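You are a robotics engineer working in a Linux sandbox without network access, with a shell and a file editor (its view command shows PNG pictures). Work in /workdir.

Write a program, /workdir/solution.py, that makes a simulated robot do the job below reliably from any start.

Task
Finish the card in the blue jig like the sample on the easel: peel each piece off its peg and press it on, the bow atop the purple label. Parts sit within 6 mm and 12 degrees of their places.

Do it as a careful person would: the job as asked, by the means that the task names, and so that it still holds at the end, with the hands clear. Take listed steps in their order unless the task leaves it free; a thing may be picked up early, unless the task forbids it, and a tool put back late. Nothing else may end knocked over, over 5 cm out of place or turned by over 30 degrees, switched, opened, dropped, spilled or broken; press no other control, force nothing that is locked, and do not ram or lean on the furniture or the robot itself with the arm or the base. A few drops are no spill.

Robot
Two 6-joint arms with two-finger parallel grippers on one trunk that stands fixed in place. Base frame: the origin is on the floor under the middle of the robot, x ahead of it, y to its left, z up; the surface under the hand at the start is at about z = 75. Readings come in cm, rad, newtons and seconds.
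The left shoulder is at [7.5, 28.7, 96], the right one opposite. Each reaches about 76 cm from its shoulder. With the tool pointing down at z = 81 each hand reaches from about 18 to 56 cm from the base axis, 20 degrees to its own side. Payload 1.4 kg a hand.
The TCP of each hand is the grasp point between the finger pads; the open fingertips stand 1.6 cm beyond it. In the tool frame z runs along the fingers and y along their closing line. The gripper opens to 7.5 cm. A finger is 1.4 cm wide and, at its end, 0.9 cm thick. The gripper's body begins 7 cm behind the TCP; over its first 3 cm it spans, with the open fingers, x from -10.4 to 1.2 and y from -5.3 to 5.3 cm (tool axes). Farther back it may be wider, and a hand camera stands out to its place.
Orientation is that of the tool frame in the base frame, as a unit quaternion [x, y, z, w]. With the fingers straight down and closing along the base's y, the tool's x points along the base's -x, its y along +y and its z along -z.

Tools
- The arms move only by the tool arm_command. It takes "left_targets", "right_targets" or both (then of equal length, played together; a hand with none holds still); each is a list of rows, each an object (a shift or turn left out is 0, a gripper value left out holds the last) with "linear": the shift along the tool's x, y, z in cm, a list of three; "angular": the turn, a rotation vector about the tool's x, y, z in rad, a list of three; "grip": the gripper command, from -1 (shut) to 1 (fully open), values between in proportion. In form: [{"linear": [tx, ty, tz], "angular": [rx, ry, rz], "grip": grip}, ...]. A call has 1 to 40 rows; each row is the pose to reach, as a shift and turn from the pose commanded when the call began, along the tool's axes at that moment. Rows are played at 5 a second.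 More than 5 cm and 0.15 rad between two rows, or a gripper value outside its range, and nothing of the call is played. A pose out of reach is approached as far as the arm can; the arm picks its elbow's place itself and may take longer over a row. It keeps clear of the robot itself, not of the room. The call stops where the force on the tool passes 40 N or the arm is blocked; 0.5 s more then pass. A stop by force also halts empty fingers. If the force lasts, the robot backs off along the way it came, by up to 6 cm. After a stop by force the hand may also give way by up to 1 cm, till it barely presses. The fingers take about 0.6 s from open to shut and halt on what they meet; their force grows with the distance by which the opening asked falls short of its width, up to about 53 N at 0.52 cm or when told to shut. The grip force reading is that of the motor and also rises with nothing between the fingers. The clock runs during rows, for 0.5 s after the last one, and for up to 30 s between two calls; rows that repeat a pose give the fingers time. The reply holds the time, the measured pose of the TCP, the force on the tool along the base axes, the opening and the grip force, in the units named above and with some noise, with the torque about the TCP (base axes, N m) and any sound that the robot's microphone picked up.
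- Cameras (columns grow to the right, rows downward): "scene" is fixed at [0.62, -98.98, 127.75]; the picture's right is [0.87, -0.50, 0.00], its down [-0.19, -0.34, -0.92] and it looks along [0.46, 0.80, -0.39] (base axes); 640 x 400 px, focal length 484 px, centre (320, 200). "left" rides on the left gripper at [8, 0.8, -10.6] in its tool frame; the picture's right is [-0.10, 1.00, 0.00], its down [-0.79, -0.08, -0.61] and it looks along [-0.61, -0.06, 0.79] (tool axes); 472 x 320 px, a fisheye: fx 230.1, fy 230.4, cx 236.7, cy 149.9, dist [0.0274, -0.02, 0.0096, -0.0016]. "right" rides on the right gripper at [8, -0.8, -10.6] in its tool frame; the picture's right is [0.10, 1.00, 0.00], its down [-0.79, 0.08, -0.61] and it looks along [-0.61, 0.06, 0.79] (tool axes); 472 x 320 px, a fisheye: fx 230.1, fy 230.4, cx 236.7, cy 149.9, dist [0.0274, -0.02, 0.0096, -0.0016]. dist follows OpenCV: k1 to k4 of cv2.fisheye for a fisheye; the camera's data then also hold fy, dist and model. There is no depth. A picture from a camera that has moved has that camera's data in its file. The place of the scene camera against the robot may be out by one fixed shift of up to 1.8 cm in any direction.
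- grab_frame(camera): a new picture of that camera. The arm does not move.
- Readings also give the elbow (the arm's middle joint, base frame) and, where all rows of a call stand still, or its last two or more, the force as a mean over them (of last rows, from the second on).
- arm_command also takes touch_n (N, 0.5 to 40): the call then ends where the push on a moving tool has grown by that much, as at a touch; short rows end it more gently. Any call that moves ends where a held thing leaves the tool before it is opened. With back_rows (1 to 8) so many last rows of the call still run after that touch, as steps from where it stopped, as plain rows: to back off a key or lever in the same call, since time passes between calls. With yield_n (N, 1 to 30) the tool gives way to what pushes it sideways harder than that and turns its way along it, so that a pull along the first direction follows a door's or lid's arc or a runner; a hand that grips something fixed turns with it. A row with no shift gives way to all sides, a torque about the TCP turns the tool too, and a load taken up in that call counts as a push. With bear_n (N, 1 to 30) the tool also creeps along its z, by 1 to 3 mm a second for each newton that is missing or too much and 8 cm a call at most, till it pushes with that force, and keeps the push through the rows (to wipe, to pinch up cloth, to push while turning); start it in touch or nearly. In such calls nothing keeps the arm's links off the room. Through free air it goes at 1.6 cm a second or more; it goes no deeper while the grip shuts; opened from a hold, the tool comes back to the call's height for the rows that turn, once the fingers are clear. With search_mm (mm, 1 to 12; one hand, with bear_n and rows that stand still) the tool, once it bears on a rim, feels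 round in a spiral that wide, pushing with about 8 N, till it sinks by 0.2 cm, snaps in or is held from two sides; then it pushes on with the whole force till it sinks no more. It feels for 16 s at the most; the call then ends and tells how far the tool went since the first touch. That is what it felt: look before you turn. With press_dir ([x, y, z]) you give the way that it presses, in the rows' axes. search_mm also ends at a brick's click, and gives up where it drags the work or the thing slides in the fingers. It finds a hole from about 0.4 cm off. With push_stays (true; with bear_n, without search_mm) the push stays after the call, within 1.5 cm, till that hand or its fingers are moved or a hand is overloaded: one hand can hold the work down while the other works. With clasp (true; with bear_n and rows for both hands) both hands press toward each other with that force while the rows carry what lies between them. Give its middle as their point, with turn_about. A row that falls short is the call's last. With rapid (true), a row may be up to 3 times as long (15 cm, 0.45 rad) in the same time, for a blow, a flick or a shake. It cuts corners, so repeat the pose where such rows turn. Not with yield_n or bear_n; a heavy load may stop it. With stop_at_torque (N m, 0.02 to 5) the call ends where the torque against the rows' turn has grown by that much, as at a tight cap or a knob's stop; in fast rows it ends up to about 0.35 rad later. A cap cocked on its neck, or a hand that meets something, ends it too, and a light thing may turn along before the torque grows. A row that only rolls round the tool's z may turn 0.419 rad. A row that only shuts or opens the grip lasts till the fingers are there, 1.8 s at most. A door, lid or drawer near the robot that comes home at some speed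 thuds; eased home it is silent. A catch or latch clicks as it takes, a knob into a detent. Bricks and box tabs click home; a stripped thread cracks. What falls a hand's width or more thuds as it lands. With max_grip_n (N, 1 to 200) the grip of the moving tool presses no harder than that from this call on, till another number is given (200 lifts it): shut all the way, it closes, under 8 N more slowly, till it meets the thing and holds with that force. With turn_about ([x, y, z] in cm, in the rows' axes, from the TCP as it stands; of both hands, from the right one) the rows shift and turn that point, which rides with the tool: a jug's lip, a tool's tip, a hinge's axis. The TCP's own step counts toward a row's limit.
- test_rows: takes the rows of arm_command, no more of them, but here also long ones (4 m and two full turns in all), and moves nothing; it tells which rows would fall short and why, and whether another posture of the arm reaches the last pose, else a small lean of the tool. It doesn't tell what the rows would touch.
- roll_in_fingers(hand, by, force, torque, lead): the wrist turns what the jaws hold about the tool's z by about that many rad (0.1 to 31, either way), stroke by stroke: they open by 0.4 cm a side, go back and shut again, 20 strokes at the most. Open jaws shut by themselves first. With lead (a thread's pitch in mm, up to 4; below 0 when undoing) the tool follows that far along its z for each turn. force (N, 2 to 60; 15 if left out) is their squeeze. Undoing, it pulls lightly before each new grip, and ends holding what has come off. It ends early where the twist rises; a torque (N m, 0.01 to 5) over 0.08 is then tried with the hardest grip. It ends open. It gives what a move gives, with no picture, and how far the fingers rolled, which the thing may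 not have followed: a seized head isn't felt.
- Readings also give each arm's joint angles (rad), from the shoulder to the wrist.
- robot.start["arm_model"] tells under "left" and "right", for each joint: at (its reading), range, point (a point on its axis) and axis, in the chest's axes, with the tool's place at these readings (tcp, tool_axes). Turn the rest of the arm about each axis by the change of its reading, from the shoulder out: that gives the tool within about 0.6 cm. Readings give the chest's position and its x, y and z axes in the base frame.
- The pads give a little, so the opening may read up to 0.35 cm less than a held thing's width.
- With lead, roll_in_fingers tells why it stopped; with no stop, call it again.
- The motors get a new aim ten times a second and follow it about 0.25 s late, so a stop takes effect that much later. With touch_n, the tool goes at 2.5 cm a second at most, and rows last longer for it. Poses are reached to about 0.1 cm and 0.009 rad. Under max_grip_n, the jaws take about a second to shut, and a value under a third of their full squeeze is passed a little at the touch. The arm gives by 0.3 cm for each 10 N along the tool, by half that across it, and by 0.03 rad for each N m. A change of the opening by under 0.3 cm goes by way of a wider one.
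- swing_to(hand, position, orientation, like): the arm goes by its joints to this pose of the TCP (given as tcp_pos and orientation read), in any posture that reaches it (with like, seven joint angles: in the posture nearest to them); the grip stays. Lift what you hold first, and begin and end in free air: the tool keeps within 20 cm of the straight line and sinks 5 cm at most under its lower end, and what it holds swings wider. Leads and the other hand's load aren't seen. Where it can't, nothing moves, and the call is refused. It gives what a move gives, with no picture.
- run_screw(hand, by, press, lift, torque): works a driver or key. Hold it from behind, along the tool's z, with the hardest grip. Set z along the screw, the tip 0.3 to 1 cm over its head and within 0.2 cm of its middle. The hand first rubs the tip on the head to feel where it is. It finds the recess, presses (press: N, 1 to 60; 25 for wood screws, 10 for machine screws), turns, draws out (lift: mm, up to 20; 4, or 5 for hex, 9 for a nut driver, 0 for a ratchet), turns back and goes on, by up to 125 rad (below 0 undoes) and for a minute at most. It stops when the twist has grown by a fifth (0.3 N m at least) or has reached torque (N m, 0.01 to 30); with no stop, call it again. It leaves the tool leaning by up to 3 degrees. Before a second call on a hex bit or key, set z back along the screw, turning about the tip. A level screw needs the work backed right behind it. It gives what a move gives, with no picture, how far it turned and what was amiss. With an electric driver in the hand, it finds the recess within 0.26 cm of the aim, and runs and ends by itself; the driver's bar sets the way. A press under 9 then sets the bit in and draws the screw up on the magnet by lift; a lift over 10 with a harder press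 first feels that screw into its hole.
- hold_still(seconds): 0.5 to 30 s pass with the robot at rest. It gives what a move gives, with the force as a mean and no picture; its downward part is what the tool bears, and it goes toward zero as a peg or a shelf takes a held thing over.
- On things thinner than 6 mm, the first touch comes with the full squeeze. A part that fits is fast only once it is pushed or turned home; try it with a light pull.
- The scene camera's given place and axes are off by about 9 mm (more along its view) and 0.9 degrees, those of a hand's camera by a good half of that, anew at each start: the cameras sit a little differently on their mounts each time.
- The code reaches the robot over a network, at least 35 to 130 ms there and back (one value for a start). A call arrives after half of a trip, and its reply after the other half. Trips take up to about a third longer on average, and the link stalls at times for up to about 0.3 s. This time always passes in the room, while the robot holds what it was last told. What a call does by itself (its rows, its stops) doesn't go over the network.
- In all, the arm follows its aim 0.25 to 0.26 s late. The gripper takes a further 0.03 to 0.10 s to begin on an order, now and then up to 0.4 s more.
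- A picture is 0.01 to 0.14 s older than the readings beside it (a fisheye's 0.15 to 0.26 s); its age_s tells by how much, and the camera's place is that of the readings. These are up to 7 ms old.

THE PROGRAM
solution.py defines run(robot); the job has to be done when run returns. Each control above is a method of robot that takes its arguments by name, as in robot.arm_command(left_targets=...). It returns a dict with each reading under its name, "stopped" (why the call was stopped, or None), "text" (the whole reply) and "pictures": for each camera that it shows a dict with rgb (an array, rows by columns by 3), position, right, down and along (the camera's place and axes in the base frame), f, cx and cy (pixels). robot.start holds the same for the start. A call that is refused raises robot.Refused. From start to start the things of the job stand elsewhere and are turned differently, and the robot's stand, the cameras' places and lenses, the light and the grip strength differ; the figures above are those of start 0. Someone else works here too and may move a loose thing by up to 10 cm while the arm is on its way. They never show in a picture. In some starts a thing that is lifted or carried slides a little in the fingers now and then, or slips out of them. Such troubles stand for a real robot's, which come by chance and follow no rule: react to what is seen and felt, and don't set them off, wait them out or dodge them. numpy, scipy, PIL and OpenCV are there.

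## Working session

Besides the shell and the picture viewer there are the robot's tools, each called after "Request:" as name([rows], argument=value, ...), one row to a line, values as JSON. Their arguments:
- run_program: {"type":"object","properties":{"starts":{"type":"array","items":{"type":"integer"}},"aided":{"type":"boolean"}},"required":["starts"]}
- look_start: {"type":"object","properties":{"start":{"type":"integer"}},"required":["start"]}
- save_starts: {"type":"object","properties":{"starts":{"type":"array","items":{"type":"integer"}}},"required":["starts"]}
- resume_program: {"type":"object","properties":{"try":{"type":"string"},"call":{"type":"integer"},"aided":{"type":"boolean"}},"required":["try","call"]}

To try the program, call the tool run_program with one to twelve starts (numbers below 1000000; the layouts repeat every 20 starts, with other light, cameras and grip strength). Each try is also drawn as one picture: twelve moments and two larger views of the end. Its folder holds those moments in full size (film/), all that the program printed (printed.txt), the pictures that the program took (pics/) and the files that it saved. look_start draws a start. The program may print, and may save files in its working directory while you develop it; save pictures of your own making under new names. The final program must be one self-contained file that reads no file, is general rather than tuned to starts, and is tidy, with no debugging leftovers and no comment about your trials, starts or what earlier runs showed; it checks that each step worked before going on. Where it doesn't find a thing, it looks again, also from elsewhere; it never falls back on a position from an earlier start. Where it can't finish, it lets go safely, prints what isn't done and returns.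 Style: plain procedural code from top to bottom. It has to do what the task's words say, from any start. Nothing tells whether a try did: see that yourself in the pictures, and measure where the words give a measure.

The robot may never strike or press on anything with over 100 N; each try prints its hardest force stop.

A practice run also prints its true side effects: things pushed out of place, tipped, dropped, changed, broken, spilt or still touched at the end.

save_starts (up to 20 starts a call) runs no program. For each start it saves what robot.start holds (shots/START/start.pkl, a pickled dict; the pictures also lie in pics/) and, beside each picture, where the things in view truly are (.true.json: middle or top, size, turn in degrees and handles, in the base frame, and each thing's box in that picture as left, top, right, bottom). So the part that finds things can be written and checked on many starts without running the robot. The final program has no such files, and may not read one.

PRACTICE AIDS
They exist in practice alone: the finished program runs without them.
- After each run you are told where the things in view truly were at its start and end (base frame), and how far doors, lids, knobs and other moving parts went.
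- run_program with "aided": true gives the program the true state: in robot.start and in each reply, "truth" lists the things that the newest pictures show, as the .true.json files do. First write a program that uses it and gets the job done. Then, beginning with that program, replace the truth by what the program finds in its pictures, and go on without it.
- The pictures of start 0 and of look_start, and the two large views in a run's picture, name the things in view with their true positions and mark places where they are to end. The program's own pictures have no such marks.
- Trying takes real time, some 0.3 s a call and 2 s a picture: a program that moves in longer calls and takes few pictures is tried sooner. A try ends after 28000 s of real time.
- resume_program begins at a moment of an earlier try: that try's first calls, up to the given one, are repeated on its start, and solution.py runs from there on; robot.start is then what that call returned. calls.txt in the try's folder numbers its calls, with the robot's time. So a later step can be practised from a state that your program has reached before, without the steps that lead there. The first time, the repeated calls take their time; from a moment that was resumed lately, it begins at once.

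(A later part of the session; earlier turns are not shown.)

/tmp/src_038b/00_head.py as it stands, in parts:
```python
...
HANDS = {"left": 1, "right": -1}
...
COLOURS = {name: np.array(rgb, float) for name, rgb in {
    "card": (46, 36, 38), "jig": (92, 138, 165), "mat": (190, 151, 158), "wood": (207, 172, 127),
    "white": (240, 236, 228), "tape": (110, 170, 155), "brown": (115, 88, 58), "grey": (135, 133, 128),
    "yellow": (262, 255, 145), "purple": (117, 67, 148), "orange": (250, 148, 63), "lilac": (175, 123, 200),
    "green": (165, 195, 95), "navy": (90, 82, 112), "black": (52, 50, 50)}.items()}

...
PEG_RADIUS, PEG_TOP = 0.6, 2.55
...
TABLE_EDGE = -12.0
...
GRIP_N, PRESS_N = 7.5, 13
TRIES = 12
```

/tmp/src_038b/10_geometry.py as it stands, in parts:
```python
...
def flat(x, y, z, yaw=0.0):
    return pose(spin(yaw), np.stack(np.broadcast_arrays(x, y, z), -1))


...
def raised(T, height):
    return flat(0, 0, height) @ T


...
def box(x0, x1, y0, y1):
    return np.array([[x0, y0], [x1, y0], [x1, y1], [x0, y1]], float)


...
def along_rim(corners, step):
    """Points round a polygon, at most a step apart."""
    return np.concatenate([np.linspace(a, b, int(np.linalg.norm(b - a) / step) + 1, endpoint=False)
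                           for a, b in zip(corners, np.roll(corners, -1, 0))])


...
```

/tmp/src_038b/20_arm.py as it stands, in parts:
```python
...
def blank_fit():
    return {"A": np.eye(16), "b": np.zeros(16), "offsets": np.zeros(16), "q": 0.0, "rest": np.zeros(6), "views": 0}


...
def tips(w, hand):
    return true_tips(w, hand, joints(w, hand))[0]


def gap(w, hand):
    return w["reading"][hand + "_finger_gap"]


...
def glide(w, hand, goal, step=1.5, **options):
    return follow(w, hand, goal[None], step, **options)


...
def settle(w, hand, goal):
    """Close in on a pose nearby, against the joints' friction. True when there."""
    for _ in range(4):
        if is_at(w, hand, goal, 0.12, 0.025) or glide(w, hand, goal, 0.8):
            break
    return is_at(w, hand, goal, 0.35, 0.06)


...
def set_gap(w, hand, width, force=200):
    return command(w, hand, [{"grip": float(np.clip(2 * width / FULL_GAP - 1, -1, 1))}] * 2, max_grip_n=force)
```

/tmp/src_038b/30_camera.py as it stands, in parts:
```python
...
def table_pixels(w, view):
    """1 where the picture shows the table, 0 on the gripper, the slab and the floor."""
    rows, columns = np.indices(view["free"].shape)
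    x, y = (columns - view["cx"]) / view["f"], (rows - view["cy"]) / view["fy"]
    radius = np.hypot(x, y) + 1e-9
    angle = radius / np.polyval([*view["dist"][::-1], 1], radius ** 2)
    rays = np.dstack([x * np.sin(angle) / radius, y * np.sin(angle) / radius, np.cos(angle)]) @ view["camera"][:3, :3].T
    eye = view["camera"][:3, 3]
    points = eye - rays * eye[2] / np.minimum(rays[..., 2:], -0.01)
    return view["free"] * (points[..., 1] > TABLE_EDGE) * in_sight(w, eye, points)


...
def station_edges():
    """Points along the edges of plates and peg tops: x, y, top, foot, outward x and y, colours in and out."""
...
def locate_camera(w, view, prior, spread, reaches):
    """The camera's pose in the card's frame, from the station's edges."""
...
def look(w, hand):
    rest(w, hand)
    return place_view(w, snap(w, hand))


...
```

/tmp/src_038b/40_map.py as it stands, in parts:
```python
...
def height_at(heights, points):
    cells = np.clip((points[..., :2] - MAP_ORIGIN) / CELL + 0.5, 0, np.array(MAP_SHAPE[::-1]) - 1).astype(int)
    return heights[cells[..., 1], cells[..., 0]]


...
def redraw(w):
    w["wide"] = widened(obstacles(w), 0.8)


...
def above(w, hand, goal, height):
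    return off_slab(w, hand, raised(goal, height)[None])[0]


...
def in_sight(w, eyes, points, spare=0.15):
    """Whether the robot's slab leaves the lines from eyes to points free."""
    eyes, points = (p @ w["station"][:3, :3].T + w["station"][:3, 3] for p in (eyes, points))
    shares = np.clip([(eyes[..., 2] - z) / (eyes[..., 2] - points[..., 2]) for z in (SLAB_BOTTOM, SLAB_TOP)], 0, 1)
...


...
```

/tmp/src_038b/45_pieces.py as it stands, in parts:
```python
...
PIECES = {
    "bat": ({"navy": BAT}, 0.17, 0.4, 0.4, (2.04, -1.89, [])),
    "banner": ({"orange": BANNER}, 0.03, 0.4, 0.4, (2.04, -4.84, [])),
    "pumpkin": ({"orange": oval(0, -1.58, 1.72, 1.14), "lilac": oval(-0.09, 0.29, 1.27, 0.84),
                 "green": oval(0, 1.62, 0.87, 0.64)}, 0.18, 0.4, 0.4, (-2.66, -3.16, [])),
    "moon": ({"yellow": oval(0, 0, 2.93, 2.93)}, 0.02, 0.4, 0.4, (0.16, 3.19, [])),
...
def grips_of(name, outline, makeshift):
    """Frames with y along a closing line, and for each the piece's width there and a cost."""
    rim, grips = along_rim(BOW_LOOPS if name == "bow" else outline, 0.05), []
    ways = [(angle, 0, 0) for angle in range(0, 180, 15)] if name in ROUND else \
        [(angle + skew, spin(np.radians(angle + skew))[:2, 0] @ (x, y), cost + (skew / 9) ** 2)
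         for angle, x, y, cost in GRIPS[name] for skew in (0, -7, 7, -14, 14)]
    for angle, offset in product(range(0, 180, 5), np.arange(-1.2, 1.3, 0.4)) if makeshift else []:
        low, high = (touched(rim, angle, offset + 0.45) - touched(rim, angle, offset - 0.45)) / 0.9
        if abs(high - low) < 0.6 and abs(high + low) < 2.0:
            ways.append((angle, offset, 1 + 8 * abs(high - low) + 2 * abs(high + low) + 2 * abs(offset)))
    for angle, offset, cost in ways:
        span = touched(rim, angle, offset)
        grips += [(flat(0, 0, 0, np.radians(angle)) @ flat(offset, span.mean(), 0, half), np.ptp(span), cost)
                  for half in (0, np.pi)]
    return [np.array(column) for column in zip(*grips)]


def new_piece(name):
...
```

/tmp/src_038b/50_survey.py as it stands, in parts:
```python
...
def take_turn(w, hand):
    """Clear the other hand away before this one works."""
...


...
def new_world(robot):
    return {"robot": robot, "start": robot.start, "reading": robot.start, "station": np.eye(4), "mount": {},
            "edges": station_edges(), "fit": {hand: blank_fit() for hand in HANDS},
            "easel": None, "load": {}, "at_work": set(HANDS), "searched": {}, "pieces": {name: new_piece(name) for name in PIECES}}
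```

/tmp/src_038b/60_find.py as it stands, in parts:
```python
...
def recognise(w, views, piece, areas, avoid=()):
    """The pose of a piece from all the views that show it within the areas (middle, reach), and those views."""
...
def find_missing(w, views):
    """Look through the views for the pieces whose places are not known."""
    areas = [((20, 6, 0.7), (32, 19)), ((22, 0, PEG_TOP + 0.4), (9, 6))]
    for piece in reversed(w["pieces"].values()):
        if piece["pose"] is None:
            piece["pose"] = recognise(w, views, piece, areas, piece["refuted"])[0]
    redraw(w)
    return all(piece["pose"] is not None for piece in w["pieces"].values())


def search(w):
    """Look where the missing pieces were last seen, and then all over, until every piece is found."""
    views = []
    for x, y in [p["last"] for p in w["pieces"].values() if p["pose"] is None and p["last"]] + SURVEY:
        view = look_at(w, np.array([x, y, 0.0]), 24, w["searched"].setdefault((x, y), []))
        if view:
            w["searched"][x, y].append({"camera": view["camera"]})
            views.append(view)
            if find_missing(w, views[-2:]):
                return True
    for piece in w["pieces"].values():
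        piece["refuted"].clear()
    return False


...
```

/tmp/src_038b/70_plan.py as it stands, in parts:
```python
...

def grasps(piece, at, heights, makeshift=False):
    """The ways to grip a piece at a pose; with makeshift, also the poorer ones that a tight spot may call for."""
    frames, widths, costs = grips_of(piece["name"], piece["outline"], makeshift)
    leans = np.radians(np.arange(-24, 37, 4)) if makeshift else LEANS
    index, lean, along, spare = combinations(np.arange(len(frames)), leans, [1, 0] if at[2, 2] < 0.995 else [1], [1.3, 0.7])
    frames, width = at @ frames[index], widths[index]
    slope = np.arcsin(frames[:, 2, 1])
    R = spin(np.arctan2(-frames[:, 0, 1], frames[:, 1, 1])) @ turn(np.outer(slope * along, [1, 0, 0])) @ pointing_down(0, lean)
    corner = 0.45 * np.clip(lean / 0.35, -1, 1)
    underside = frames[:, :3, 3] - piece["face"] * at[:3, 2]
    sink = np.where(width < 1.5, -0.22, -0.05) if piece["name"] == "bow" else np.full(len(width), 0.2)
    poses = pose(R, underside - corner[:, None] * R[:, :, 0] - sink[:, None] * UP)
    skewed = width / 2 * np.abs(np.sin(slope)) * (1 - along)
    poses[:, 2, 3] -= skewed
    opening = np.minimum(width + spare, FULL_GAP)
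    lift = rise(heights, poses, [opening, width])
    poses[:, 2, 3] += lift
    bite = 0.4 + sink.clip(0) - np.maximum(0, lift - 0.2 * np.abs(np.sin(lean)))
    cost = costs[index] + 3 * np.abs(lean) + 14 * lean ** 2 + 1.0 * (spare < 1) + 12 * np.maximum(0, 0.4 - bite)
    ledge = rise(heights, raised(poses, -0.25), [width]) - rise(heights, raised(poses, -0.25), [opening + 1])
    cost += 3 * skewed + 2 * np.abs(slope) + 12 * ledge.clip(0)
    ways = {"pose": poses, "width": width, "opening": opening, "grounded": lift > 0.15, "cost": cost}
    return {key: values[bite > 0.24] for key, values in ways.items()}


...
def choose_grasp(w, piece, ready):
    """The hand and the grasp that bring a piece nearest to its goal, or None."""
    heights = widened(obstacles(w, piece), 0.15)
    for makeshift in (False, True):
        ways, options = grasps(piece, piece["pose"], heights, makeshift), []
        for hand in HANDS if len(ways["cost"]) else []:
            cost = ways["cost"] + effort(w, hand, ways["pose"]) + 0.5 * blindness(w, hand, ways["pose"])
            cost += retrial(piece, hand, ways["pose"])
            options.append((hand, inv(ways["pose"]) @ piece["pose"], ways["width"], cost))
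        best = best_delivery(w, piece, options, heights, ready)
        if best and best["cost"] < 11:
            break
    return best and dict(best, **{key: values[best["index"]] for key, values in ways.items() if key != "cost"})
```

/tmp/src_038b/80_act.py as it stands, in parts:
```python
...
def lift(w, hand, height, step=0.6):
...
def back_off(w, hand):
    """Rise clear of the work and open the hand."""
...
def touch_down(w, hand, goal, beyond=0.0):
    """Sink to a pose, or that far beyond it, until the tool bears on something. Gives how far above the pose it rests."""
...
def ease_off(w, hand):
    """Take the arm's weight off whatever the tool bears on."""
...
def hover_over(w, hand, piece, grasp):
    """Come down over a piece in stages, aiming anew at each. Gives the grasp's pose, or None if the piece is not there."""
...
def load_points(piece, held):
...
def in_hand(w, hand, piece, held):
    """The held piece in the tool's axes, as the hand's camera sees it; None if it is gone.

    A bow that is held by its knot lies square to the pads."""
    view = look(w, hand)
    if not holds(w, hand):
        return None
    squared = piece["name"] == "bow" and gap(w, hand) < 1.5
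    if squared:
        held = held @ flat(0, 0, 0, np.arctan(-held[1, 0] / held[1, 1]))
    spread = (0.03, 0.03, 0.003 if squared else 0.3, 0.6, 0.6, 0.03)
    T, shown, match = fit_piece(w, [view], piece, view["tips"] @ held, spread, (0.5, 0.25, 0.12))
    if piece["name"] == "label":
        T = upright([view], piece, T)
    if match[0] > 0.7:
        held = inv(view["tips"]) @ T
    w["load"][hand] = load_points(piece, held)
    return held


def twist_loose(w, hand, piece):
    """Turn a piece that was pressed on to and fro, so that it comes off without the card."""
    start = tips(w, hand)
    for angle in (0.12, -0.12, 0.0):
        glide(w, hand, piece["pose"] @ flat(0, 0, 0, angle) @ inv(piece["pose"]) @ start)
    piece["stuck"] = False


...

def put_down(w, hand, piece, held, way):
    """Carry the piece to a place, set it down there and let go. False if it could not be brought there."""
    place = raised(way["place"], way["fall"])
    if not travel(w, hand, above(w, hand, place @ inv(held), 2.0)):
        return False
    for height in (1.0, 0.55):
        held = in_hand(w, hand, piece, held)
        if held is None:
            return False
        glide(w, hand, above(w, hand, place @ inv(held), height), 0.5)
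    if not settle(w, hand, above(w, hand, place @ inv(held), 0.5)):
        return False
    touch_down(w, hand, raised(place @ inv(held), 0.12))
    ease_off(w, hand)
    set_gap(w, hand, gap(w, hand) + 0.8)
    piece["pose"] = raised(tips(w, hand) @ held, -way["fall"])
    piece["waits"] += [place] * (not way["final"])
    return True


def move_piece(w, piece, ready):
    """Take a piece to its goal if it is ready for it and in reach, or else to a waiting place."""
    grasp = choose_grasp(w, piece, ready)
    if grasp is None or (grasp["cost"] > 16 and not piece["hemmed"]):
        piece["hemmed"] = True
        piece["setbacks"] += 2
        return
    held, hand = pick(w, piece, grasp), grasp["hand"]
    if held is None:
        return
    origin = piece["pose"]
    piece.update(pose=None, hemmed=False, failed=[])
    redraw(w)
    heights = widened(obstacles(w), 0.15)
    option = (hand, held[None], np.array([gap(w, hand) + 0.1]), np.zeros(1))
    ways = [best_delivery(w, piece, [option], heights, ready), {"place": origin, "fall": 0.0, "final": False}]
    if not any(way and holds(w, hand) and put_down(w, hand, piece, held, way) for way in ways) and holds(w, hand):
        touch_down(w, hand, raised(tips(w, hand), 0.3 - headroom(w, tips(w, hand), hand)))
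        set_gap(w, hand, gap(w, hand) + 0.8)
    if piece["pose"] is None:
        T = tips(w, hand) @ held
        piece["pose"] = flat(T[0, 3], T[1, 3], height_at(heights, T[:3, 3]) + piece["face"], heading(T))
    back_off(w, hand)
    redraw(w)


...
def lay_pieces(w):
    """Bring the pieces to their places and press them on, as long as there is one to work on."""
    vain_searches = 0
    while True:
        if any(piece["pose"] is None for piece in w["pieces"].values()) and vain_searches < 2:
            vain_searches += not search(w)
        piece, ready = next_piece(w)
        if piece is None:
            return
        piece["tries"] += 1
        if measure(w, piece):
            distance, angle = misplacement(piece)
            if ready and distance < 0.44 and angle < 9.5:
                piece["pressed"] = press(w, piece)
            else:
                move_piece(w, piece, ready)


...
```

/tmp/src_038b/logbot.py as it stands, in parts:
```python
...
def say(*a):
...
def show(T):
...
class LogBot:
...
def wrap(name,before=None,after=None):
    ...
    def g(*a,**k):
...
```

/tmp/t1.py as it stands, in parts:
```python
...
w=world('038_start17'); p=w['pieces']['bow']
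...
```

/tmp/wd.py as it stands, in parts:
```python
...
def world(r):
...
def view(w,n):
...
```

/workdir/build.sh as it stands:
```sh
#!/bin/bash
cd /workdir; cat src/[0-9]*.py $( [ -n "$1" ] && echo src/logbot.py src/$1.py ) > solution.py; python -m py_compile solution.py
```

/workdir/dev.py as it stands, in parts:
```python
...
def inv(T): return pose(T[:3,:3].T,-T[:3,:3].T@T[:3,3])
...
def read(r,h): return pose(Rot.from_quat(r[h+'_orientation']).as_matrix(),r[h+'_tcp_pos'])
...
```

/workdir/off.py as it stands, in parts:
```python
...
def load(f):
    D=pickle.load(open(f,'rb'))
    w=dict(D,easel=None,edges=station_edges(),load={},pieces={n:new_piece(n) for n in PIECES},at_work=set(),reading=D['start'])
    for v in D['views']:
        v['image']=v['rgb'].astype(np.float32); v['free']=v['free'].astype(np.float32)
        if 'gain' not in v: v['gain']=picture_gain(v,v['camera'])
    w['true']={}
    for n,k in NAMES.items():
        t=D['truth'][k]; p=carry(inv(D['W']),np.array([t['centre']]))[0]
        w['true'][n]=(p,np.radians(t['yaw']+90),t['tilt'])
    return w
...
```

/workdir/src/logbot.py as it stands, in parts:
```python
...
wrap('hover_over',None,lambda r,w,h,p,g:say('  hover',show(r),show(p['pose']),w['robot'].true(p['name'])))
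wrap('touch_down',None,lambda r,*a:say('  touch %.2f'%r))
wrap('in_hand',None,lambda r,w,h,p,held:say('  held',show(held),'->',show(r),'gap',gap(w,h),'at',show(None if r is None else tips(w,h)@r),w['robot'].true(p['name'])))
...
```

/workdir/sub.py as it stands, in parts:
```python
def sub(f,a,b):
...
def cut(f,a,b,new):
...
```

```bash
cd /workdir; cat > /tmp/p.py <<'E'
from sub import *
sub('src/00_head.py','''"navy": (90, 82, 112), "black": (52, 50, 50)}.items()}''','''"navy": (90, 82, 112), "black": (52, 50, 50), "shade": (105, 78, 83)}.items()}''')
sub('src/30_camera.py','''    """1 where the picture shows the table, 0 on the gripper, the slab and the floor."""''','''    """1 where the picture shows the table, 0 on the gripper, the slab, the floor, the tools and the easel."""''')
sub('src/30_camera.py','''    return view["free"] * (points[..., 1] > TABLE_EDGE) * in_sight(w, eye, points)''','''    tall, shown = w["fixed"] * (w["fixed"] > w["ground"]), (points[..., 1] > TABLE_EDGE) & in_sight(w, eye, points)
    for z in np.arange(0.1, min(8, eye[2])):
        shown &= height_at(tall, points + (eye - points) * z / eye[2]) < z
    return view["free"] * shown''')
E
PYTHONPATH=. python /tmp/p.py; cat sub.py;  export OMP_NUM_THREADS=1 OPENBLAS_NUM_THREADS=1; sed -i 's/Pool(6)/Pool(2)/' /tmp/reg.py; time python /tmp/reg.py bow,bat,label; python /tmp/t1.py
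```

```text
def sub(f,a,b):
    s=open(f).read(); assert s.count(a)==1,(f,a,s.count(a)); open(f,'w').write(s.replace(a,b))
def cut(f,a,b,new):
    s=open(f).read(); assert s.count(a)==1,(f,a,s.count(a)); i=s.index(a); j=s.index(b,i+len(a)) if b else len(s); open(f,'w').write(s[:i]+new+s[j:])
[(('bat', 'WRONG'), 1), (('bat', 'none'), 76), (('bat', 'ok'), 87), (('bow', 'WRONG'), 8), (('bow', 'none'), 77), (('bow', 'ok'), 79), (('label', 'none'), 105), (('label', 'ok'), 59)]
('034_start5', 17, 'bow', 'WRONG', '(-5.73 20.68 0.28 y136 t0)')
('034_start5', 20, 'bow', 'WRONG', '(-0.97 25.49 0.28 y50 t0)')
('034_start5', 33, 'bow', 'WRONG', '(12.07 9.53 0.54 y-68 t4)')
('035_start14', 22, 'bow', 'WRONG', '(24.24 -9.14 0.80 y-131 t17)')
('035_start7', 28, 'bow', 'WRONG', '(21.62 7.99 1.00 y-11 t10)')
('035_start7', 34, 'bow', 'WRONG', '(21.69 8.06 0.91 y-20 t4)')
('037_start16', 29, 'bat', 'WRONG', '(44.63 -7.69 0.40 y89 t0)')
('038_start5', 19, 'bow', 'WRONG', '(-1.21 25.35 0.28 y52 t0)')
('038_start5', 32, 'bow', 'WRONG', '(12.11 9.42 0.57 y-65 t6)')
333 [0.94 0.93 0.93] spot [(0.47, '(16.80 -10.40 0.28 y-144 t0)')]
    (16.79 -10.42 0.33 y-141 t9) [0.64] [0.86]
377 [0.91 0.9  0.89] spot [(0.5, '(16.80 -10.40 0.28 y-144 t0)')]
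    (16.78 -10.42 0.28 y-142 t7) [0.89] [0.84]
380 [0.88 0.88 0.87] spot [(0.35, '(16.80 -10.20 0.28 y-144 t0)')]
    (16.77 -10.36 0.25 y-141 t3) [0.78] [0.87]
383 [0.87 0.87 0.86] spot [(0.36, '(16.80 -10.20 0.28 y-144 t0)')]
    (16.76 -10.33 0.29 y-141 t3) [0.79] [0.87]
420 [0.85 0.82 0.78] spot [(0.6, '(16.80 -10.40 0.28 y-144 t0)')]
    (16.78 -10.41 0.28 y-141 t10) [0.91] [0.88]
423 [0.82 0.79 0.75] spot [(0.46, '(17.00 -10.60 0.28 y-156 t0)')]
    (16.79 -10.50 0.32 y-140 t19) [0.84] [0.91]
[[ -0.78   0.62  -0.    16.76]
 [ -0.62  -0.78   0.   -10.37]
 [ -0.     0.     1.     0.28]
 [  0.     0.     0.     1.  ]]
real	1m25.645s
user	2m41.031s
sys	0m4.397s
[ WARN:0@3.287] global loadsave.cpp:1063 imwrite_ Unsupported depth image for selected encoder is fallbacked to CV_8U.
```

```bash
cd /workdir; grep -E '^MEASURE.*True' runs/03[3-8]*/log.txt | awk '{m=$(NF-2); a=$(NF-1); if (m<2.0 && (m>=0.44||a>=9.5)) print}' | sed 's/runs\///; s/\/log.txt:MEASURE//' | cut -c1-150; python /tmp/st.py '03[5-8]'
```

```text
033_start19 bow try 2 True (0.06 3.65 1.88 y0 t0) true(-0.0 3.6 2.0 y1 t0) miss 0.53 0 #557
033_start19 bow try 3 True (0.11 3.45 1.56 y1 t11) true(0.1 3.4 2.0 y1 t0) miss 0.68 11 #578
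033_start19 bow try 5 True (0.78 3.07 1.88 y-1 t0) true(0.8 3.1 2.0 y-1 t0) miss 0.79 1 #645
033_start19 label try 4 True (0.46 3.61 1.60 y8 t0) true(0.5 3.6 1.4 y9 t0) miss 0.71 8 #735
034_start5 label try 4 True (1.09 3.88 1.60 y-4 t0) true(1.1 3.9 1.4 y-4 t0) miss 1.12 4 #344
034_start6 banner try 2 True (1.36 -4.76 1.20 y0 t0) true(1.4 -4.8 1.0 y0 t0) miss 0.69 0 #125
035_start10 bow try 2 True (0.74 3.90 1.88 y-13 t0) true(0.7 3.9 2.0 y-13 t0) miss 0.19 13 #363
037_start11 label try 3 True (0.10 3.22 1.60 y-2 t0) true(-0.0 3.2 1.4 y0 t0) miss 0.56 2 #341
037_start18 bow try 2 True (0.29 3.88 1.88 y-10 t0) true(0.4 4.0 2.0 y-10 t0) miss 0.28 10 #392
037_start18 label try 4 True (0.15 2.40 1.60 y-8 t0) true(0.3 2.5 1.4 y-9 t0) miss 0.64 8 #481
037_start9 banner try 2 True (1.57 -5.13 1.20 y1 t0) true(1.6 -5.2 1.0 y1 t0) miss 0.55 1 #114
037_start9 pumpkin try 2 True (-2.41 -2.14 1.39 y-53 t5) true(-2.4 -2.2 1.2 y-53 t5) miss 1.06 53 #201
038_start19 bow try 2 True (1.34 3.76 1.16 y2 t26) true(1.4 3.8 2.0 y4 t0) miss 1.06 27 #453
038_start19 bow try 6 True (1.36 3.78 1.88 y5 t0) true(1.4 3.8 2.0 y4 t0) miss 0.80 5 #506
038_start31 banner try 3 True (2.80 -4.47 1.20 y6 t0) true(2.9 -4.5 1.2 y6 t0) miss 0.85 6 #523
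038_start31 banner try 4 True (4.02 -4.76 1.20 y3 t0) true(2.7 -4.6 1.2 y4 t0) miss 1.98 3 #547
038_start31 banner try 6 True (3.97 -4.45 1.20 y4 t0) true(2.7 -4.6 1.2 y4 t0) miss 1.97 4 #584
038_start31 banner try 7 True (3.93 -4.45 1.20 y4 t0) true(2.7 -4.6 1.2 y4 t0) miss 1.94 4 #602
038_start31 banner try 8 True (3.89 -4.37 1.20 y4 t0) true(2.7 -4.6 1.2 y4 t0) miss 1.91 4 #622
038_start31 banner try 10 True (3.98 -4.46 1.20 y4 t0) true(2.8 -4.6 1.2 y4 t0) miss 1.97 4 #657
038_start31 bow try 5 True (0.57 3.63 2.15 y1 t10) true(-4.1 4.7 2.2 y1 t0) miss 0.34 10 #1054
038_start31 bow try 6 True (0.50 3.72 2.14 y1 t12) true(-4.2 4.8 2.2 y2 t0) miss 0.29 12 #1090
038_start31 bow try 8 True (0.32 4.03 1.53 y3 t8) true(-4.2 4.8 2.2 y3 t0) miss 0.47 9 #1150
038_start31 label try 9 True (0.04 2.01 1.33 y-2 t0) true(-3.9 3.9 1.6 y-1 t0) miss 1.06 2 #1186
038_start31 label try 10 True (0.27 2.06 1.26 y-2 t0) true(-3.9 3.9 1.6 y-1 t0) miss 0.95 2 #1204
038_start31 moon try 8 True (0.12 1.87 1.28 y-0 t0) true(-4.0 3.9 1.2 y-100 t0) miss 1.32 0 #1210
038_start31 bat try 7 True (1.76 -2.46 1.20 y-21 t0) true(-2.0 -0.2 1.5 y-20 t15) miss 0.64 21 #1343
038_start31 bat try 8 True (1.81 -2.47 1.20 y-20 t0) true(-2.0 -0.2 1.5 y-20 t15) miss 0.62 20 #1360
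038_start31 bat try 9 True (1.84 -2.48 1.20 y-22 t0) true(-2.0 -0.3 1.5 y-20 t15) miss 0.62 22 #1405
038_start31 bat try 10 True (1.88 -2.63 1.20 y-19 t0) true(-2.0 -0.1 1.5 y-20 t14) miss 0.76 19 #1474
038_start31 bat try 11 True (1.82 -2.60 1.20 y-19 t0) true(-2.0 -0.1 1.5 y-20 t14) miss 0.74 19 #1493
moon 18 miss top [0.15 0.17 0.18 0.18 0.18 0.19 0.43] [0. 0. 0. 0. 0. 0. 0.]
   measure err mean [-0.01 -0.03  0.  ] sd [0.03 0.05 0.  ] max [0.1  0.15 0.  ]
   check err mean [-0.04 -0.04  0.  ] sd [0.06 0.05 0.  ] max [0.16 0.15 0.  ]
   moved after [0.1  0.1  0.1  0.14 0.14 0.14 0.2 ] [0. 0. 0. 0. 0. 0. 1.]
pumpkin 16 miss top [0.11 0.12 0.12 0.12 0.15 0.16 0.17] [1. 1. 1. 1. 2. 2. 3.]
   measure err mean [-0.02  0.02  0.  ] sd [0.03 0.04 0.  ] max [0.06 0.08 0.  ]
   check err mean [-0.06  0.    0.3 ] sd [0.04 0.04 0.5 ] max [0.16 0.08 1.  ]
   moved after [0.1  0.1  0.1  0.1  0.14 0.14 0.14] [0. 0. 0. 0. 0. 1. 1.]
bat 18 miss top [0.15 0.16 0.22 0.23 0.26 0.32 0.35] [1. 1. 1. 1. 1. 2. 2.]
   measure err mean [-0.02  0.06  0.  ] sd [0.03 0.03 0.33] max [0.08 0.09 1.  ]
   check err mean [-0.04  0.02 -0.18] sd [0.05 0.05 0.61] max [0.13 0.11 2.  ]
   moved after [0.1  0.1  0.1  0.1  0.1  0.14 0.14] [0. 0. 0. 0. 0. 0. 0.]
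banner 18 miss top [0.2  0.21 0.24 0.25 0.26 0.29 0.55] [0. 0. 1. 1. 1. 1. 2.]
   measure err mean [-0.04  0.02 -0.11] sd [0.03 0.03 0.46] max [0.11 0.08 1.  ]
   check err mean [-0.11 -0.    0.02] sd [0.06 0.05 0.54] max [0.22 0.13 2.  ]
   moved after [0.1  0.1  0.1  0.1  0.1  0.14 0.14] [0. 0. 0. 0. 0. 0. 0.]
label 20 miss top [0.16 0.19 0.19 0.2  0.21 0.21 0.56] [2. 2. 2. 2. 2. 2. 2.]
   measure err mean [-0.02 -0.01  0.05] sd [0.05 0.04 1.02] max [0.15 0.12 2.  ]
   check err mean [-0.04 -0.04  0.3 ] sd [0.05 0.04 0.94] max [0.15 0.13 2.  ]
   moved after [0.1  0.1  0.1  0.14 0.28 0.61 0.67] [ 0.  0.  0.  0.  1.  2. 13.]
bow 23 miss top [0.24 0.25 0.26 0.28 0.31 0.34 1.06] [ 5.  5.  8.  8. 10. 13. 27.]
   measure err mean [-0.03 -0.02  0.09] sd [0.04 0.05 0.97] max [0.12 0.12 2.  ]
   check err mean [-1.22  0.35 13.32] sd [ 3.73  1.14 40.7 ] max [ 13.03   3.94 142.  ]
   moved after [0.1  0.1  0.1  0.1  0.14 0.14 0.22] [0. 0. 0. 0. 0. 0. 0.]
```

```bash
cd /workdir; grep -n -E 'MEASURE pumpkin' runs/038_start31/log.txt | cut -c1-150; awk '/^MEASURE pumpkin try 3/,/^MEASURE pumpkin try 5/' runs/038_start31/log.txt | cut -c1-170 | head -60
```

```text
154:MEASURE pumpkin try 1 True (34.08 9.45 0.40 y96 t0) true(34.1 9.5 0.2 y96 t0) miss 38.85 96 #132
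196:MEASURE pumpkin try 2 True (16.18 -0.89 1.00 y30 t0) true(16.2 -0.9 0.8 y30 t0) miss 18.98 30 #164
241:MEASURE pumpkin try 3 True (-2.67 -3.09 1.20 y-7 t0) true(-2.7 -3.1 1.0 y-7 t0) miss 0.07 7 #199
283:MEASURE pumpkin try 4 True (-2.41 -3.21 1.45 y0 t1) true(-2.2 -3.2 1.2 y0 t0) miss 0.36 1 #232
329:MEASURE pumpkin try 5 True (-2.41 -3.39 1.44 y1 t1) true(-2.2 -3.2 1.2 y1 t0) miss 0.42 1 #269
375:MEASURE pumpkin try 6 True (-2.47 -3.38 1.20 y1 t0) true(-2.1 -3.4 1.2 y1 t0) miss 0.30 1 #305
MEASURE pumpkin try 3 True (-2.67 -3.09 1.20 y-7 t0) true(-2.7 -3.1 1.0 y-7 t0) miss 0.07 7 #199
GRASP pumpkin ready True left cost 1.4 final 1 fall 0.00 w 5.8/7.1 lean 0 (-2.62 -3.08 0.84 y173 t0)
    #200 l n7 [2.72 0.56 1.25] -> (-2.59 -3.11 4.13 y173 t1) F [-5  2  1] gap 7.5 0.1  
    #201 l n2 [] max_g=200 -> (-2.58 -3.05 4.20 y173 t0) F [-4  2  0] gap 7.07 0.1  
   look #203 l agree 232/120 (-2.60 -2.92 4.24 y174 t0) rest [ 0.04 -0.34  0.15  0.1  -0.06  0.08]
   fit pumpkin (-2.69 -3.08 1.20 y-7 t0) [1.] [0.96]
    #204 l n5 [ 0.18 -0.21  1.88] -> (-2.68 -3.09 2.17 y173 t0) F [-5  2  3] gap 7.07 0.0  
   look #206 l agree 221/107 (-2.70 -3.13 2.22 y173 t0) rest [-0.01 -0.22  0.1   0.06 -0.04  0.13]
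   fit pumpkin (-2.68 -3.08 1.20 y-7 t0) [1.] [0.96]
    #207 l n2 [-0.02  0.04  0.59] -> (-2.54 -3.10 1.62 y173 t0) F [-6  3  2] gap 7.07 0.0  
  hover (-2.63 -3.07 0.84 y173 t0) (-2.68 -3.08 1.20 y-7 t0) true(-2.7 -3.1 1.0 y-7 t0)
    #208 l n6 [0.17 0.01 0.86] -> (-2.68 -3.06 0.81 y173 t0) F [-2  1  4] gap 7.09 0.1  
  touch -0.03
    #209 l n2 [-0.01  0.   -0.13] -> (-2.65 -2.99 0.92 y173 t0) F [-2  0  1] gap 7.07 0.1  
    #210 l n2 [] max_g=7.5 -> (-2.56 -2.96 0.88 y173 t0) F [-1  0  1] gap 5.8 12.1  
    #211 l n7 [-0.16  0.07 -2.18] -> (-2.76 -3.03 2.91 y173 t0) F [ 1  0 -3] gap 5.8 11.8  
   look #213 l agree 150/109 (-2.78 -2.93 2.92 y173 t1) rest [-0.06  0.31 -0.14  0.15 -0.01  0.13]
   fit pumpkin (-2.85 -2.91 3.24 y-8 t1) [0.96] [0.95]
  held (0.11 -0.13 -0.31 y180 t0) -> (0.07 0.01 -0.32 y-180 t0) gap 5.8 at (-2.85 -2.91 3.24 y-8 t1) true(-2.7 -2.9 2.9 y-7 t0)
PICK pumpkin ok #213
  put to (-2.66 -3.16 1.20 y0 t0) fall 0.00
    #214 l n5 [-0.24 -0.24  0.04] -> (-2.48 -3.05 3.11 y-180 t0) F [-4  2  1] gap 5.8 11.9  
   look #216 l agree 125/108 (-2.59 -3.05 3.13 y-180 t0) rest [-0.08  0.23  0.09  0.13  0.09  0.14]
   fit pumpkin (-2.66 -3.05 3.45 y0 t0) [0.96] [0.95]
  held (0.07 0.01 -0.32 y-180 t0) -> (0.07 0.01 -0.32 y-180 t0) gap 5.8 at (-2.66 -3.05 3.45 y0 t0) true(-2.2 -3.3 3.2 y1 t1)
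    #217 l n4 [ 0.11 -0.15  1.23] -> (-2.62 -3.33 1.86 y-180 t0) F [ 4 -1 -2] gap 5.8 11.3  
   look #219 l agree 137/95 (-2.67 -3.36 1.85 y-180 t0) rest [-0.06 -0.01  0.19  0.09  0.13  0.12]
   fit pumpkin (-2.75 -3.35 2.17 y0 t0) [0.96] [0.95]
  held (0.07 0.01 -0.32 y-180 t0) -> (0.08 0.01 -0.32 y-180 t1) gap 5.8 at (-2.75 -3.35 2.17 y0 t0) true(-2.2 -3.3 1.9 y1 t0)
    #220 l n2 [-0.06  0.18  0.43] -> (-2.64 -3.13 1.45 y-179 t1) F [-1  1  2] gap 5.8 12.2  
    #221 l n4 [-0.01 -0.05  0.56] -> (-2.52 -3.14 1.04 y-180 t0) F [-1  0  6] gap 5.8 12.0  
  touch 0.05
    #222 l n2 [-0.02  0.   -0.18] -> (-2.53 -3.14 1.12 y-180 t0) F [ 2 -1  3] gap 5.8 12.4  
    #223 l n2 [-0.01  0.   -0.08] -> (-2.60 -3.12 1.12 y-180 t0) F [1 0 2] gap 5.8 11.8  
    #224 l n2 [] max_g=200 -> (-2.63 -3.11 1.13 y-180 t0) F [0 0 2] gap 6.61 0.0  
PUT pumpkin ok (-2.71 -3.10 1.45 y0 t0) #224
    #225 l n7 [-0.28  0.08 -3.17] -> (-2.61 -3.07 4.10 y-180 t0) F [ 0  0 -1] gap 6.61 0.0  
    #226 l n2 [] max_g=200 -> (-2.61 -3.06 4.19 y-180 t0) F [ 0  0 -2] gap 7.5 0.0  
    #227 l n7 [-5.13 -1.07  1.62] -> (2.62 -3.52 3.53 y180 t20) F [-3  2  1] gap 7.5 0.0  
   look #229 l agree 174/116 (2.72 -3.34 3.50 y180 t20) rest [-0.01 -0.29  0.09  0.19 -0.06 -0.  ]
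    #230 l n10 [ 4.32  0.78 -2.88] -> (0.01 -3.57 6.47 y180 t20) F [ 2 -1 -1] gap 7.5 0.0  
   look #232 l agree 330/206 (0.08 -3.61 6.53 y-180 t19) rest [ 0.2  -0.04  0.09 -0.02 -0.07  0.05]
MEASURE pumpkin try 4 True (-2.41 -3.21 1.45 y0 t1) true(-2.2 -3.2 1.2 y0 t0) miss 0.36 1 #232
GRASP pumpkin ready True left cost 1.9 final 1 fall 0.25 w 5.8/7.1 lean 0 (-2.36 -3.20 0.85 y-180 t0)
    #233 l n7 [2.9  0.36 1.85] -> (-2.26 -3.08 4.14 y-180 t1) F [-3  2  0] gap 7.5 0.1  
    #234 l n2 [] max_g=200 -> (-2.23 -3.11 4.14 y-180 t0) F [-1  1  1] gap 7.08 0.2  
   look #236 l agree 162/112 (-2.48 -3.06 4.15 y-180 t1) rest [-0.06 -0.03  0.14  0.06  0.18  0.12]
   fit pumpkin (-2.60 -3.20 1.45 y0 t1) [1.] [0.96]
    #237 l n5 [ 0.23 -0.17  1.79] -> (-2.73 -3.29 2.38 y-180 t0) F [0 0 1] gap 7.08 0.0  
   look #239 l agree 149/103 (-2.67 -3.33 2.35 y180 t0) rest [-0.22  0.06 -0.08  0.02  0.1   0.09]
   fit pumpkin (-2.63 -3.20 1.45 y0 t1) [1.] [0.96]
    #240 l n3 [-0.03  0.11  0.71] -> (-2.61 -3.16 1.60 y180 t0) F [-4  0  1] gap 7.08 0.0  
  hover (-2.59 -3.19 0.85 y-180 t0) (-2.63 -3.20 1.45 y0 t1) true(-2.2 -3.2 1.2 y0 t0)
    #241 l n6 [ 0.05 -0.05  0.84] -> (-2.64 -3.17 1.03 y-180 t0) F [ 5 -2  5] gap 7.07 0.1  
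    #242 l n3 [-0.02 -0.01  0.27] -> (-2.64 -3.17 0.93 y-180 t0) F [-3  1 10] gap 7.08 0.0  
  touch 0.08
    #243 l n2 [-0.02  0.01 -0.29] -> (-2.57 -3.21 1.00 y-180 t0) F [ 6 -3  3] gap 7.07 0.0  
    #244 l n2 [-0.01  0.   -0.08] -> (-2.64 -3.17 1.03 y-180 t0) F [ 3 -2  4] gap 7.07 0.0  
    #245 l n2 [-0.01  0.   -0.11] -> (-2.64 -3.17 1.03 y-180 t0) F [ 1 -1  3] gap 7.08 0.0  
    #246 l n2 [] max_g=7.5 -> (-2.56 -3.16 1.09 y-180 t0) F [1 0 2] gap 5.86 7.0  
```

```bash
cd /workdir; cat > /tmp/p.py <<'E'
from sub import *
sub('src/45_pieces.py','''        if abs(high - low) < 0.6 and abs(high + low) < 2.0:''','''        if abs(high - low) < 0.6 * makeshift ** 2 and abs(high + low) < 2.0 * makeshift:''')
sub('src/70_plan.py','''def grasps(piece, at, heights, makeshift=False):
    """The ways to grip a piece at a pose; with makeshift, also the poorer ones that a tight spot may call for."""''','''def grasps(piece, at, heights, makeshift=0):
    """The ways to grip a piece at a pose; makeshift 1 and 2 add ever poorer ones, as a tight spot may call for."""''')
sub('src/70_plan.py','''    for makeshift in (False, True):''','''    for makeshift, fair in enumerate((11, 20, np.inf)):''')
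sub('src/70_plan.py','''        if best and best["cost"] < 11:''','''        if best and best["cost"] < fair:''')
sub('src/60_find.py','''    """Look through the views for the pieces whose places are not known."""
    areas = [((20, 6, 0.7), (32, 19)), ((22, 0, PEG_TOP + 0.4), (9, 6))]
    for piece in reversed(w["pieces"].values()):
        if piece["pose"] is None:
            piece["pose"] = recognise(w, views, piece, areas, piece["refuted"])[0]
''','''    """Look through the views for the pieces whose places are not known.

    The card's dark margin can pass for the bow, so it counts only after a search has been in vain."""
    areas = [((20, 6, 0.7), (32, 19)), ((22, 0, PEG_TOP + 0.4), (9, 6))]
    for piece in reversed(w["pieces"].values()):
        if piece["pose"] is None:
            margin = along_rim(box(-4.4, 4.4, -6.0, 6.2), 1.0) if piece["name"] == "bow" and not w["vain"] else []
            piece["pose"] = recognise(w, views, piece, areas, [*piece["refuted"], *margin])[0]
''')
sub('src/60_find.py','''            if find_missing(w, views[-2:]):
                return True
    for piece in w["pieces"].values():
        piece["refuted"].clear()
    return False
''','''            if find_missing(w, views[-2:]):
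                return
    w["vain"] += 1
    for piece in w["pieces"].values():
        piece["refuted"].clear()
''')
sub('src/50_survey.py','''            "edges": station_edges(), "fit": {hand: blank_fit() for hand in HANDS},
            "easel": None, "load": {}, "at_work": set(HANDS), "searched": {}, "pieces": {name: new_piece(name) for name in PIECES}}''','''            "edges": station_edges(), "fit": {hand: blank_fit() for hand in HANDS}, "easel": None, "load": {},
            "at_work": set(HANDS), "searched": {}, "vain": 0, "pieces": {name: new_piece(name) for name in PIECES}}''')
sub('src/80_act.py','''    vain_searches = 0
    while True:
        if any(piece["pose"] is None for piece in w["pieces"].values()) and vain_searches < 2:
            vain_searches += not search(w)
''','''    limit = w["vain"] + 2
    while True:
        if any(piece["pose"] is None for piece in w["pieces"].values()) and w["vain"] < limit:
            search(w)
''')
sub('src/80_act.py','''        held = held @ flat(0, 0, 0, np.arctan(-held[1, 0] / held[1, 1]))
''','''        pivot = inv(held)[:3, 3] * [1, 1, 0]
        held = held @ flat(*pivot, np.arctan(-held[1, 0] / held[1, 1])) @ flat(*-pivot)
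''')
sub('src/80_act.py','''    A bow that is held by its knot lies square to the pads."""''','''    A bow that is held across its knot or a loop lies square to the pads."""''')
cut('src/80_act.py','def twist_loose(','def put_down(','''def card_rim_seen(w, view):
    """How many points of the card's rim the view shows where they belong."""
    rim = w["edges"][(w["edges"][:, 6:9] == COLOURS["card"]).all(1)]
    return locate_camera(dict(w, edges=rim), view, view["camera"], (1e-3, 0.02), (4, 3))[1]


def peel(w, hand, piece):
    """Twist a gripped piece off the card. False, with the card back in the jig, if the card keeps coming along."""
    seated, start = card_rim_seen(w, look(w, hand)), tips(w, hand)
    for twist in (0.12, 0.25):
        for angle in (twist, -twist, 0.0):
            glide(w, hand, piece["pose"] @ flat(0, 0, 0, angle) @ inv(piece["pose"]) @ start)
        lift(w, hand, 1.0, 0.4)
        if card_rim_seen(w, look(w, hand)) >= 0.45 * seated:
            piece["stuck"] = False
            return True
        settle(w, hand, raised(start, 0.35))
        touch_down(w, hand, start)
        ease_off(w, hand)
    return False


def pick(w, piece, grasp):
    """Grip a piece and lift it. Gives its pose in the tool's axes, or None."""
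    hand, least = grasp["hand"], 0.5 * grasp["width"] if grasp["cost"] < AWKWARD else 0.6
    take_turn(w, hand)
    goal = hover_over(w, hand, piece, grasp)
    if goal is not None and touch_down(w, hand, goal, 0.5 * grasp["grounded"]) < 0.3:
        ease_off(w, hand)
        gripped = not set_gap(w, hand, 0, GRIP_N) and least < gap(w, hand) < grasp["width"] + 0.5
        start = tips(w, hand)
        if gripped and (not piece["stuck"] or peel(w, hand, piece)):
            held = inv(start) @ piece["pose"]
            w["load"][hand] = load_points(piece, held)
            glide(w, hand, above(w, hand, start, 2.2), 0.4)
            held = in_hand(w, hand, piece, held)
            if held is not None:
                return held
        elif gap(w, hand) > 0.6:
            set_gap(w, hand, gap(w, hand) + 0.8)
    piece["failed"].append((hand, grasp["pose"]))
    piece["setbacks"] += 1
    back_off(w, hand)
    return None


''')
sub('src/80_act.py','''    piece["pose"] = raised(tips(w, hand) @ held, -way["fall"])
''','''    piece.update(pose=raised(tips(w, hand) @ held, -way["fall"]), stuck=way["final"])
''')
sub('src/80_act.py','''(grasp["cost"] > 16 and not''','''(grasp["cost"] > AWKWARD and not''')
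sub('src/00_head.py','''TRIES = 12
''','''# Tries for each piece, and the cost above which a grasp waits until the pieces round it are out of the way.
TRIES, AWKWARD = 12, 16
''')
sub('src/logbot.py','''wrap('touch_down',''','''wrap('card_rim_seen',None,lambda r,*a:say('  rim',r))
wrap('peel',None,lambda r,*a:say('PEEL',r))
wrap('touch_down',''')
E
PYTHONPATH=. python /tmp/p.py; sed -i 's/easel=None,edges/easel=None,vain=0,edges/' off.py; sed -i 's/w=dict(D,edges/w=dict(D,vain=0,edges/' /tmp/wd.py; sed -i 's/DRAG/PEEL/' /tmp/s.sh
cat > /tmp/t4.py <<'E'
exec(open('/tmp/wd.py').read())
import re
for r in ['038_start31','037_start11','037_start18','037_start9','034_start5']:
    w=world(r); L=open(f'/workdir/runs/{r}/log.txt').read().split('\n'); on=False; out=[]
    for l in L:
        if l.startswith('MEASURE') and 'miss' in l:
            on=float(l.split()[-3])<1.5
            if out and len(out)>3: print(r,out)
            out=[l.split()[1]]
        elif l.startswith(('PICK','PRESS')): 
            if l.startswith('PRESS'): out=[]
            on=False
        elif on and l.startswith('   look'):
            v=view(w,int(l.split()[1][1:])); out.append((v['n'],round(v['tips'][2,3],1),card_rim_seen(w,v)))
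        if r=='038_start31' and '#547' in l: break
w=world('038_start17'); p=w['pieces']['bow']; p['pose']=flat(16.76,-10.37,0.28,np.radians(-141))
for n in ('bat','banner','pumpkin','moon','label'): w['pieces'][n].update(pose=w['pieces'][n]['goal'],pressed=True)
redraw(w); t=time.time(); g=choose_grasp(w,p,True); print(time.time()-t, g and (g['hand'],g['cost'],g['final'],g['fall'],g['width'],g['opening'],np.degrees(np.arcsin(-g['pose'][2,0])),show(g['pose'])))
E
python /tmp/t4.py 2>&1 | sed 's/np.float64//g'
```

```text
038_start31 ['pumpkin', (203, (4.2), 87), (206, (2.2), 83), (213, (2.9), 0)]
038_start31 ['pumpkin', (236, (4.1), 16), (239, (2.4), 10), (249, (3.1), 13)]
038_start31 ['pumpkin', (273, (4.2), 15), (276, (2.4), 14), (285, (3.1), 1)]
037_start11 ['label', (345, (4.6), 63), (348, (2.8), 62), (355, (3.1), 59)]
037_start11 ['bow', (427, (4.9), 57), (430, (3.3), 56), (436, (3.4), 55)]
037_start11 ['bow', (533, (5.1), 59), (536, (3.2), 57), (546, (3.5), 52)]
037_start18 ['bow', (396, (4.9), 59), (399, (3.2), 57), (406, (3.5), 58)]
037_start18 ['bow', (450, (4.9), 59), (453, (3.2), 58), (463, (3.6), 58)]
037_start18 ['label', (485, (4.6), 70), (488, (2.8), 68), (500, (3.1), 66)]
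037_start9 ['banner', (119, (3.9), 68), (122, (2.4), 64), (133, (3.0), 60)]
037_start9 ['pumpkin', (206, (4.4), 61), (209, (2.3), 62), (216, (3.0), 69)]
034_start5 ['label', (350, (4.3), 90), (353, (3.0), 89), (364, (3.1), 82)]
24.313052892684937 ('left', (29.684743854365447), False, (0.0), (1.1501696078619115), (1.8501696078619114), (-12.0), '(17.84 -9.36 0.28 y-86 t12)')
```

```bash
cd /workdir; ./build.sh dev; cp -r src /tmp/src_039
```

```text
(no output)
```

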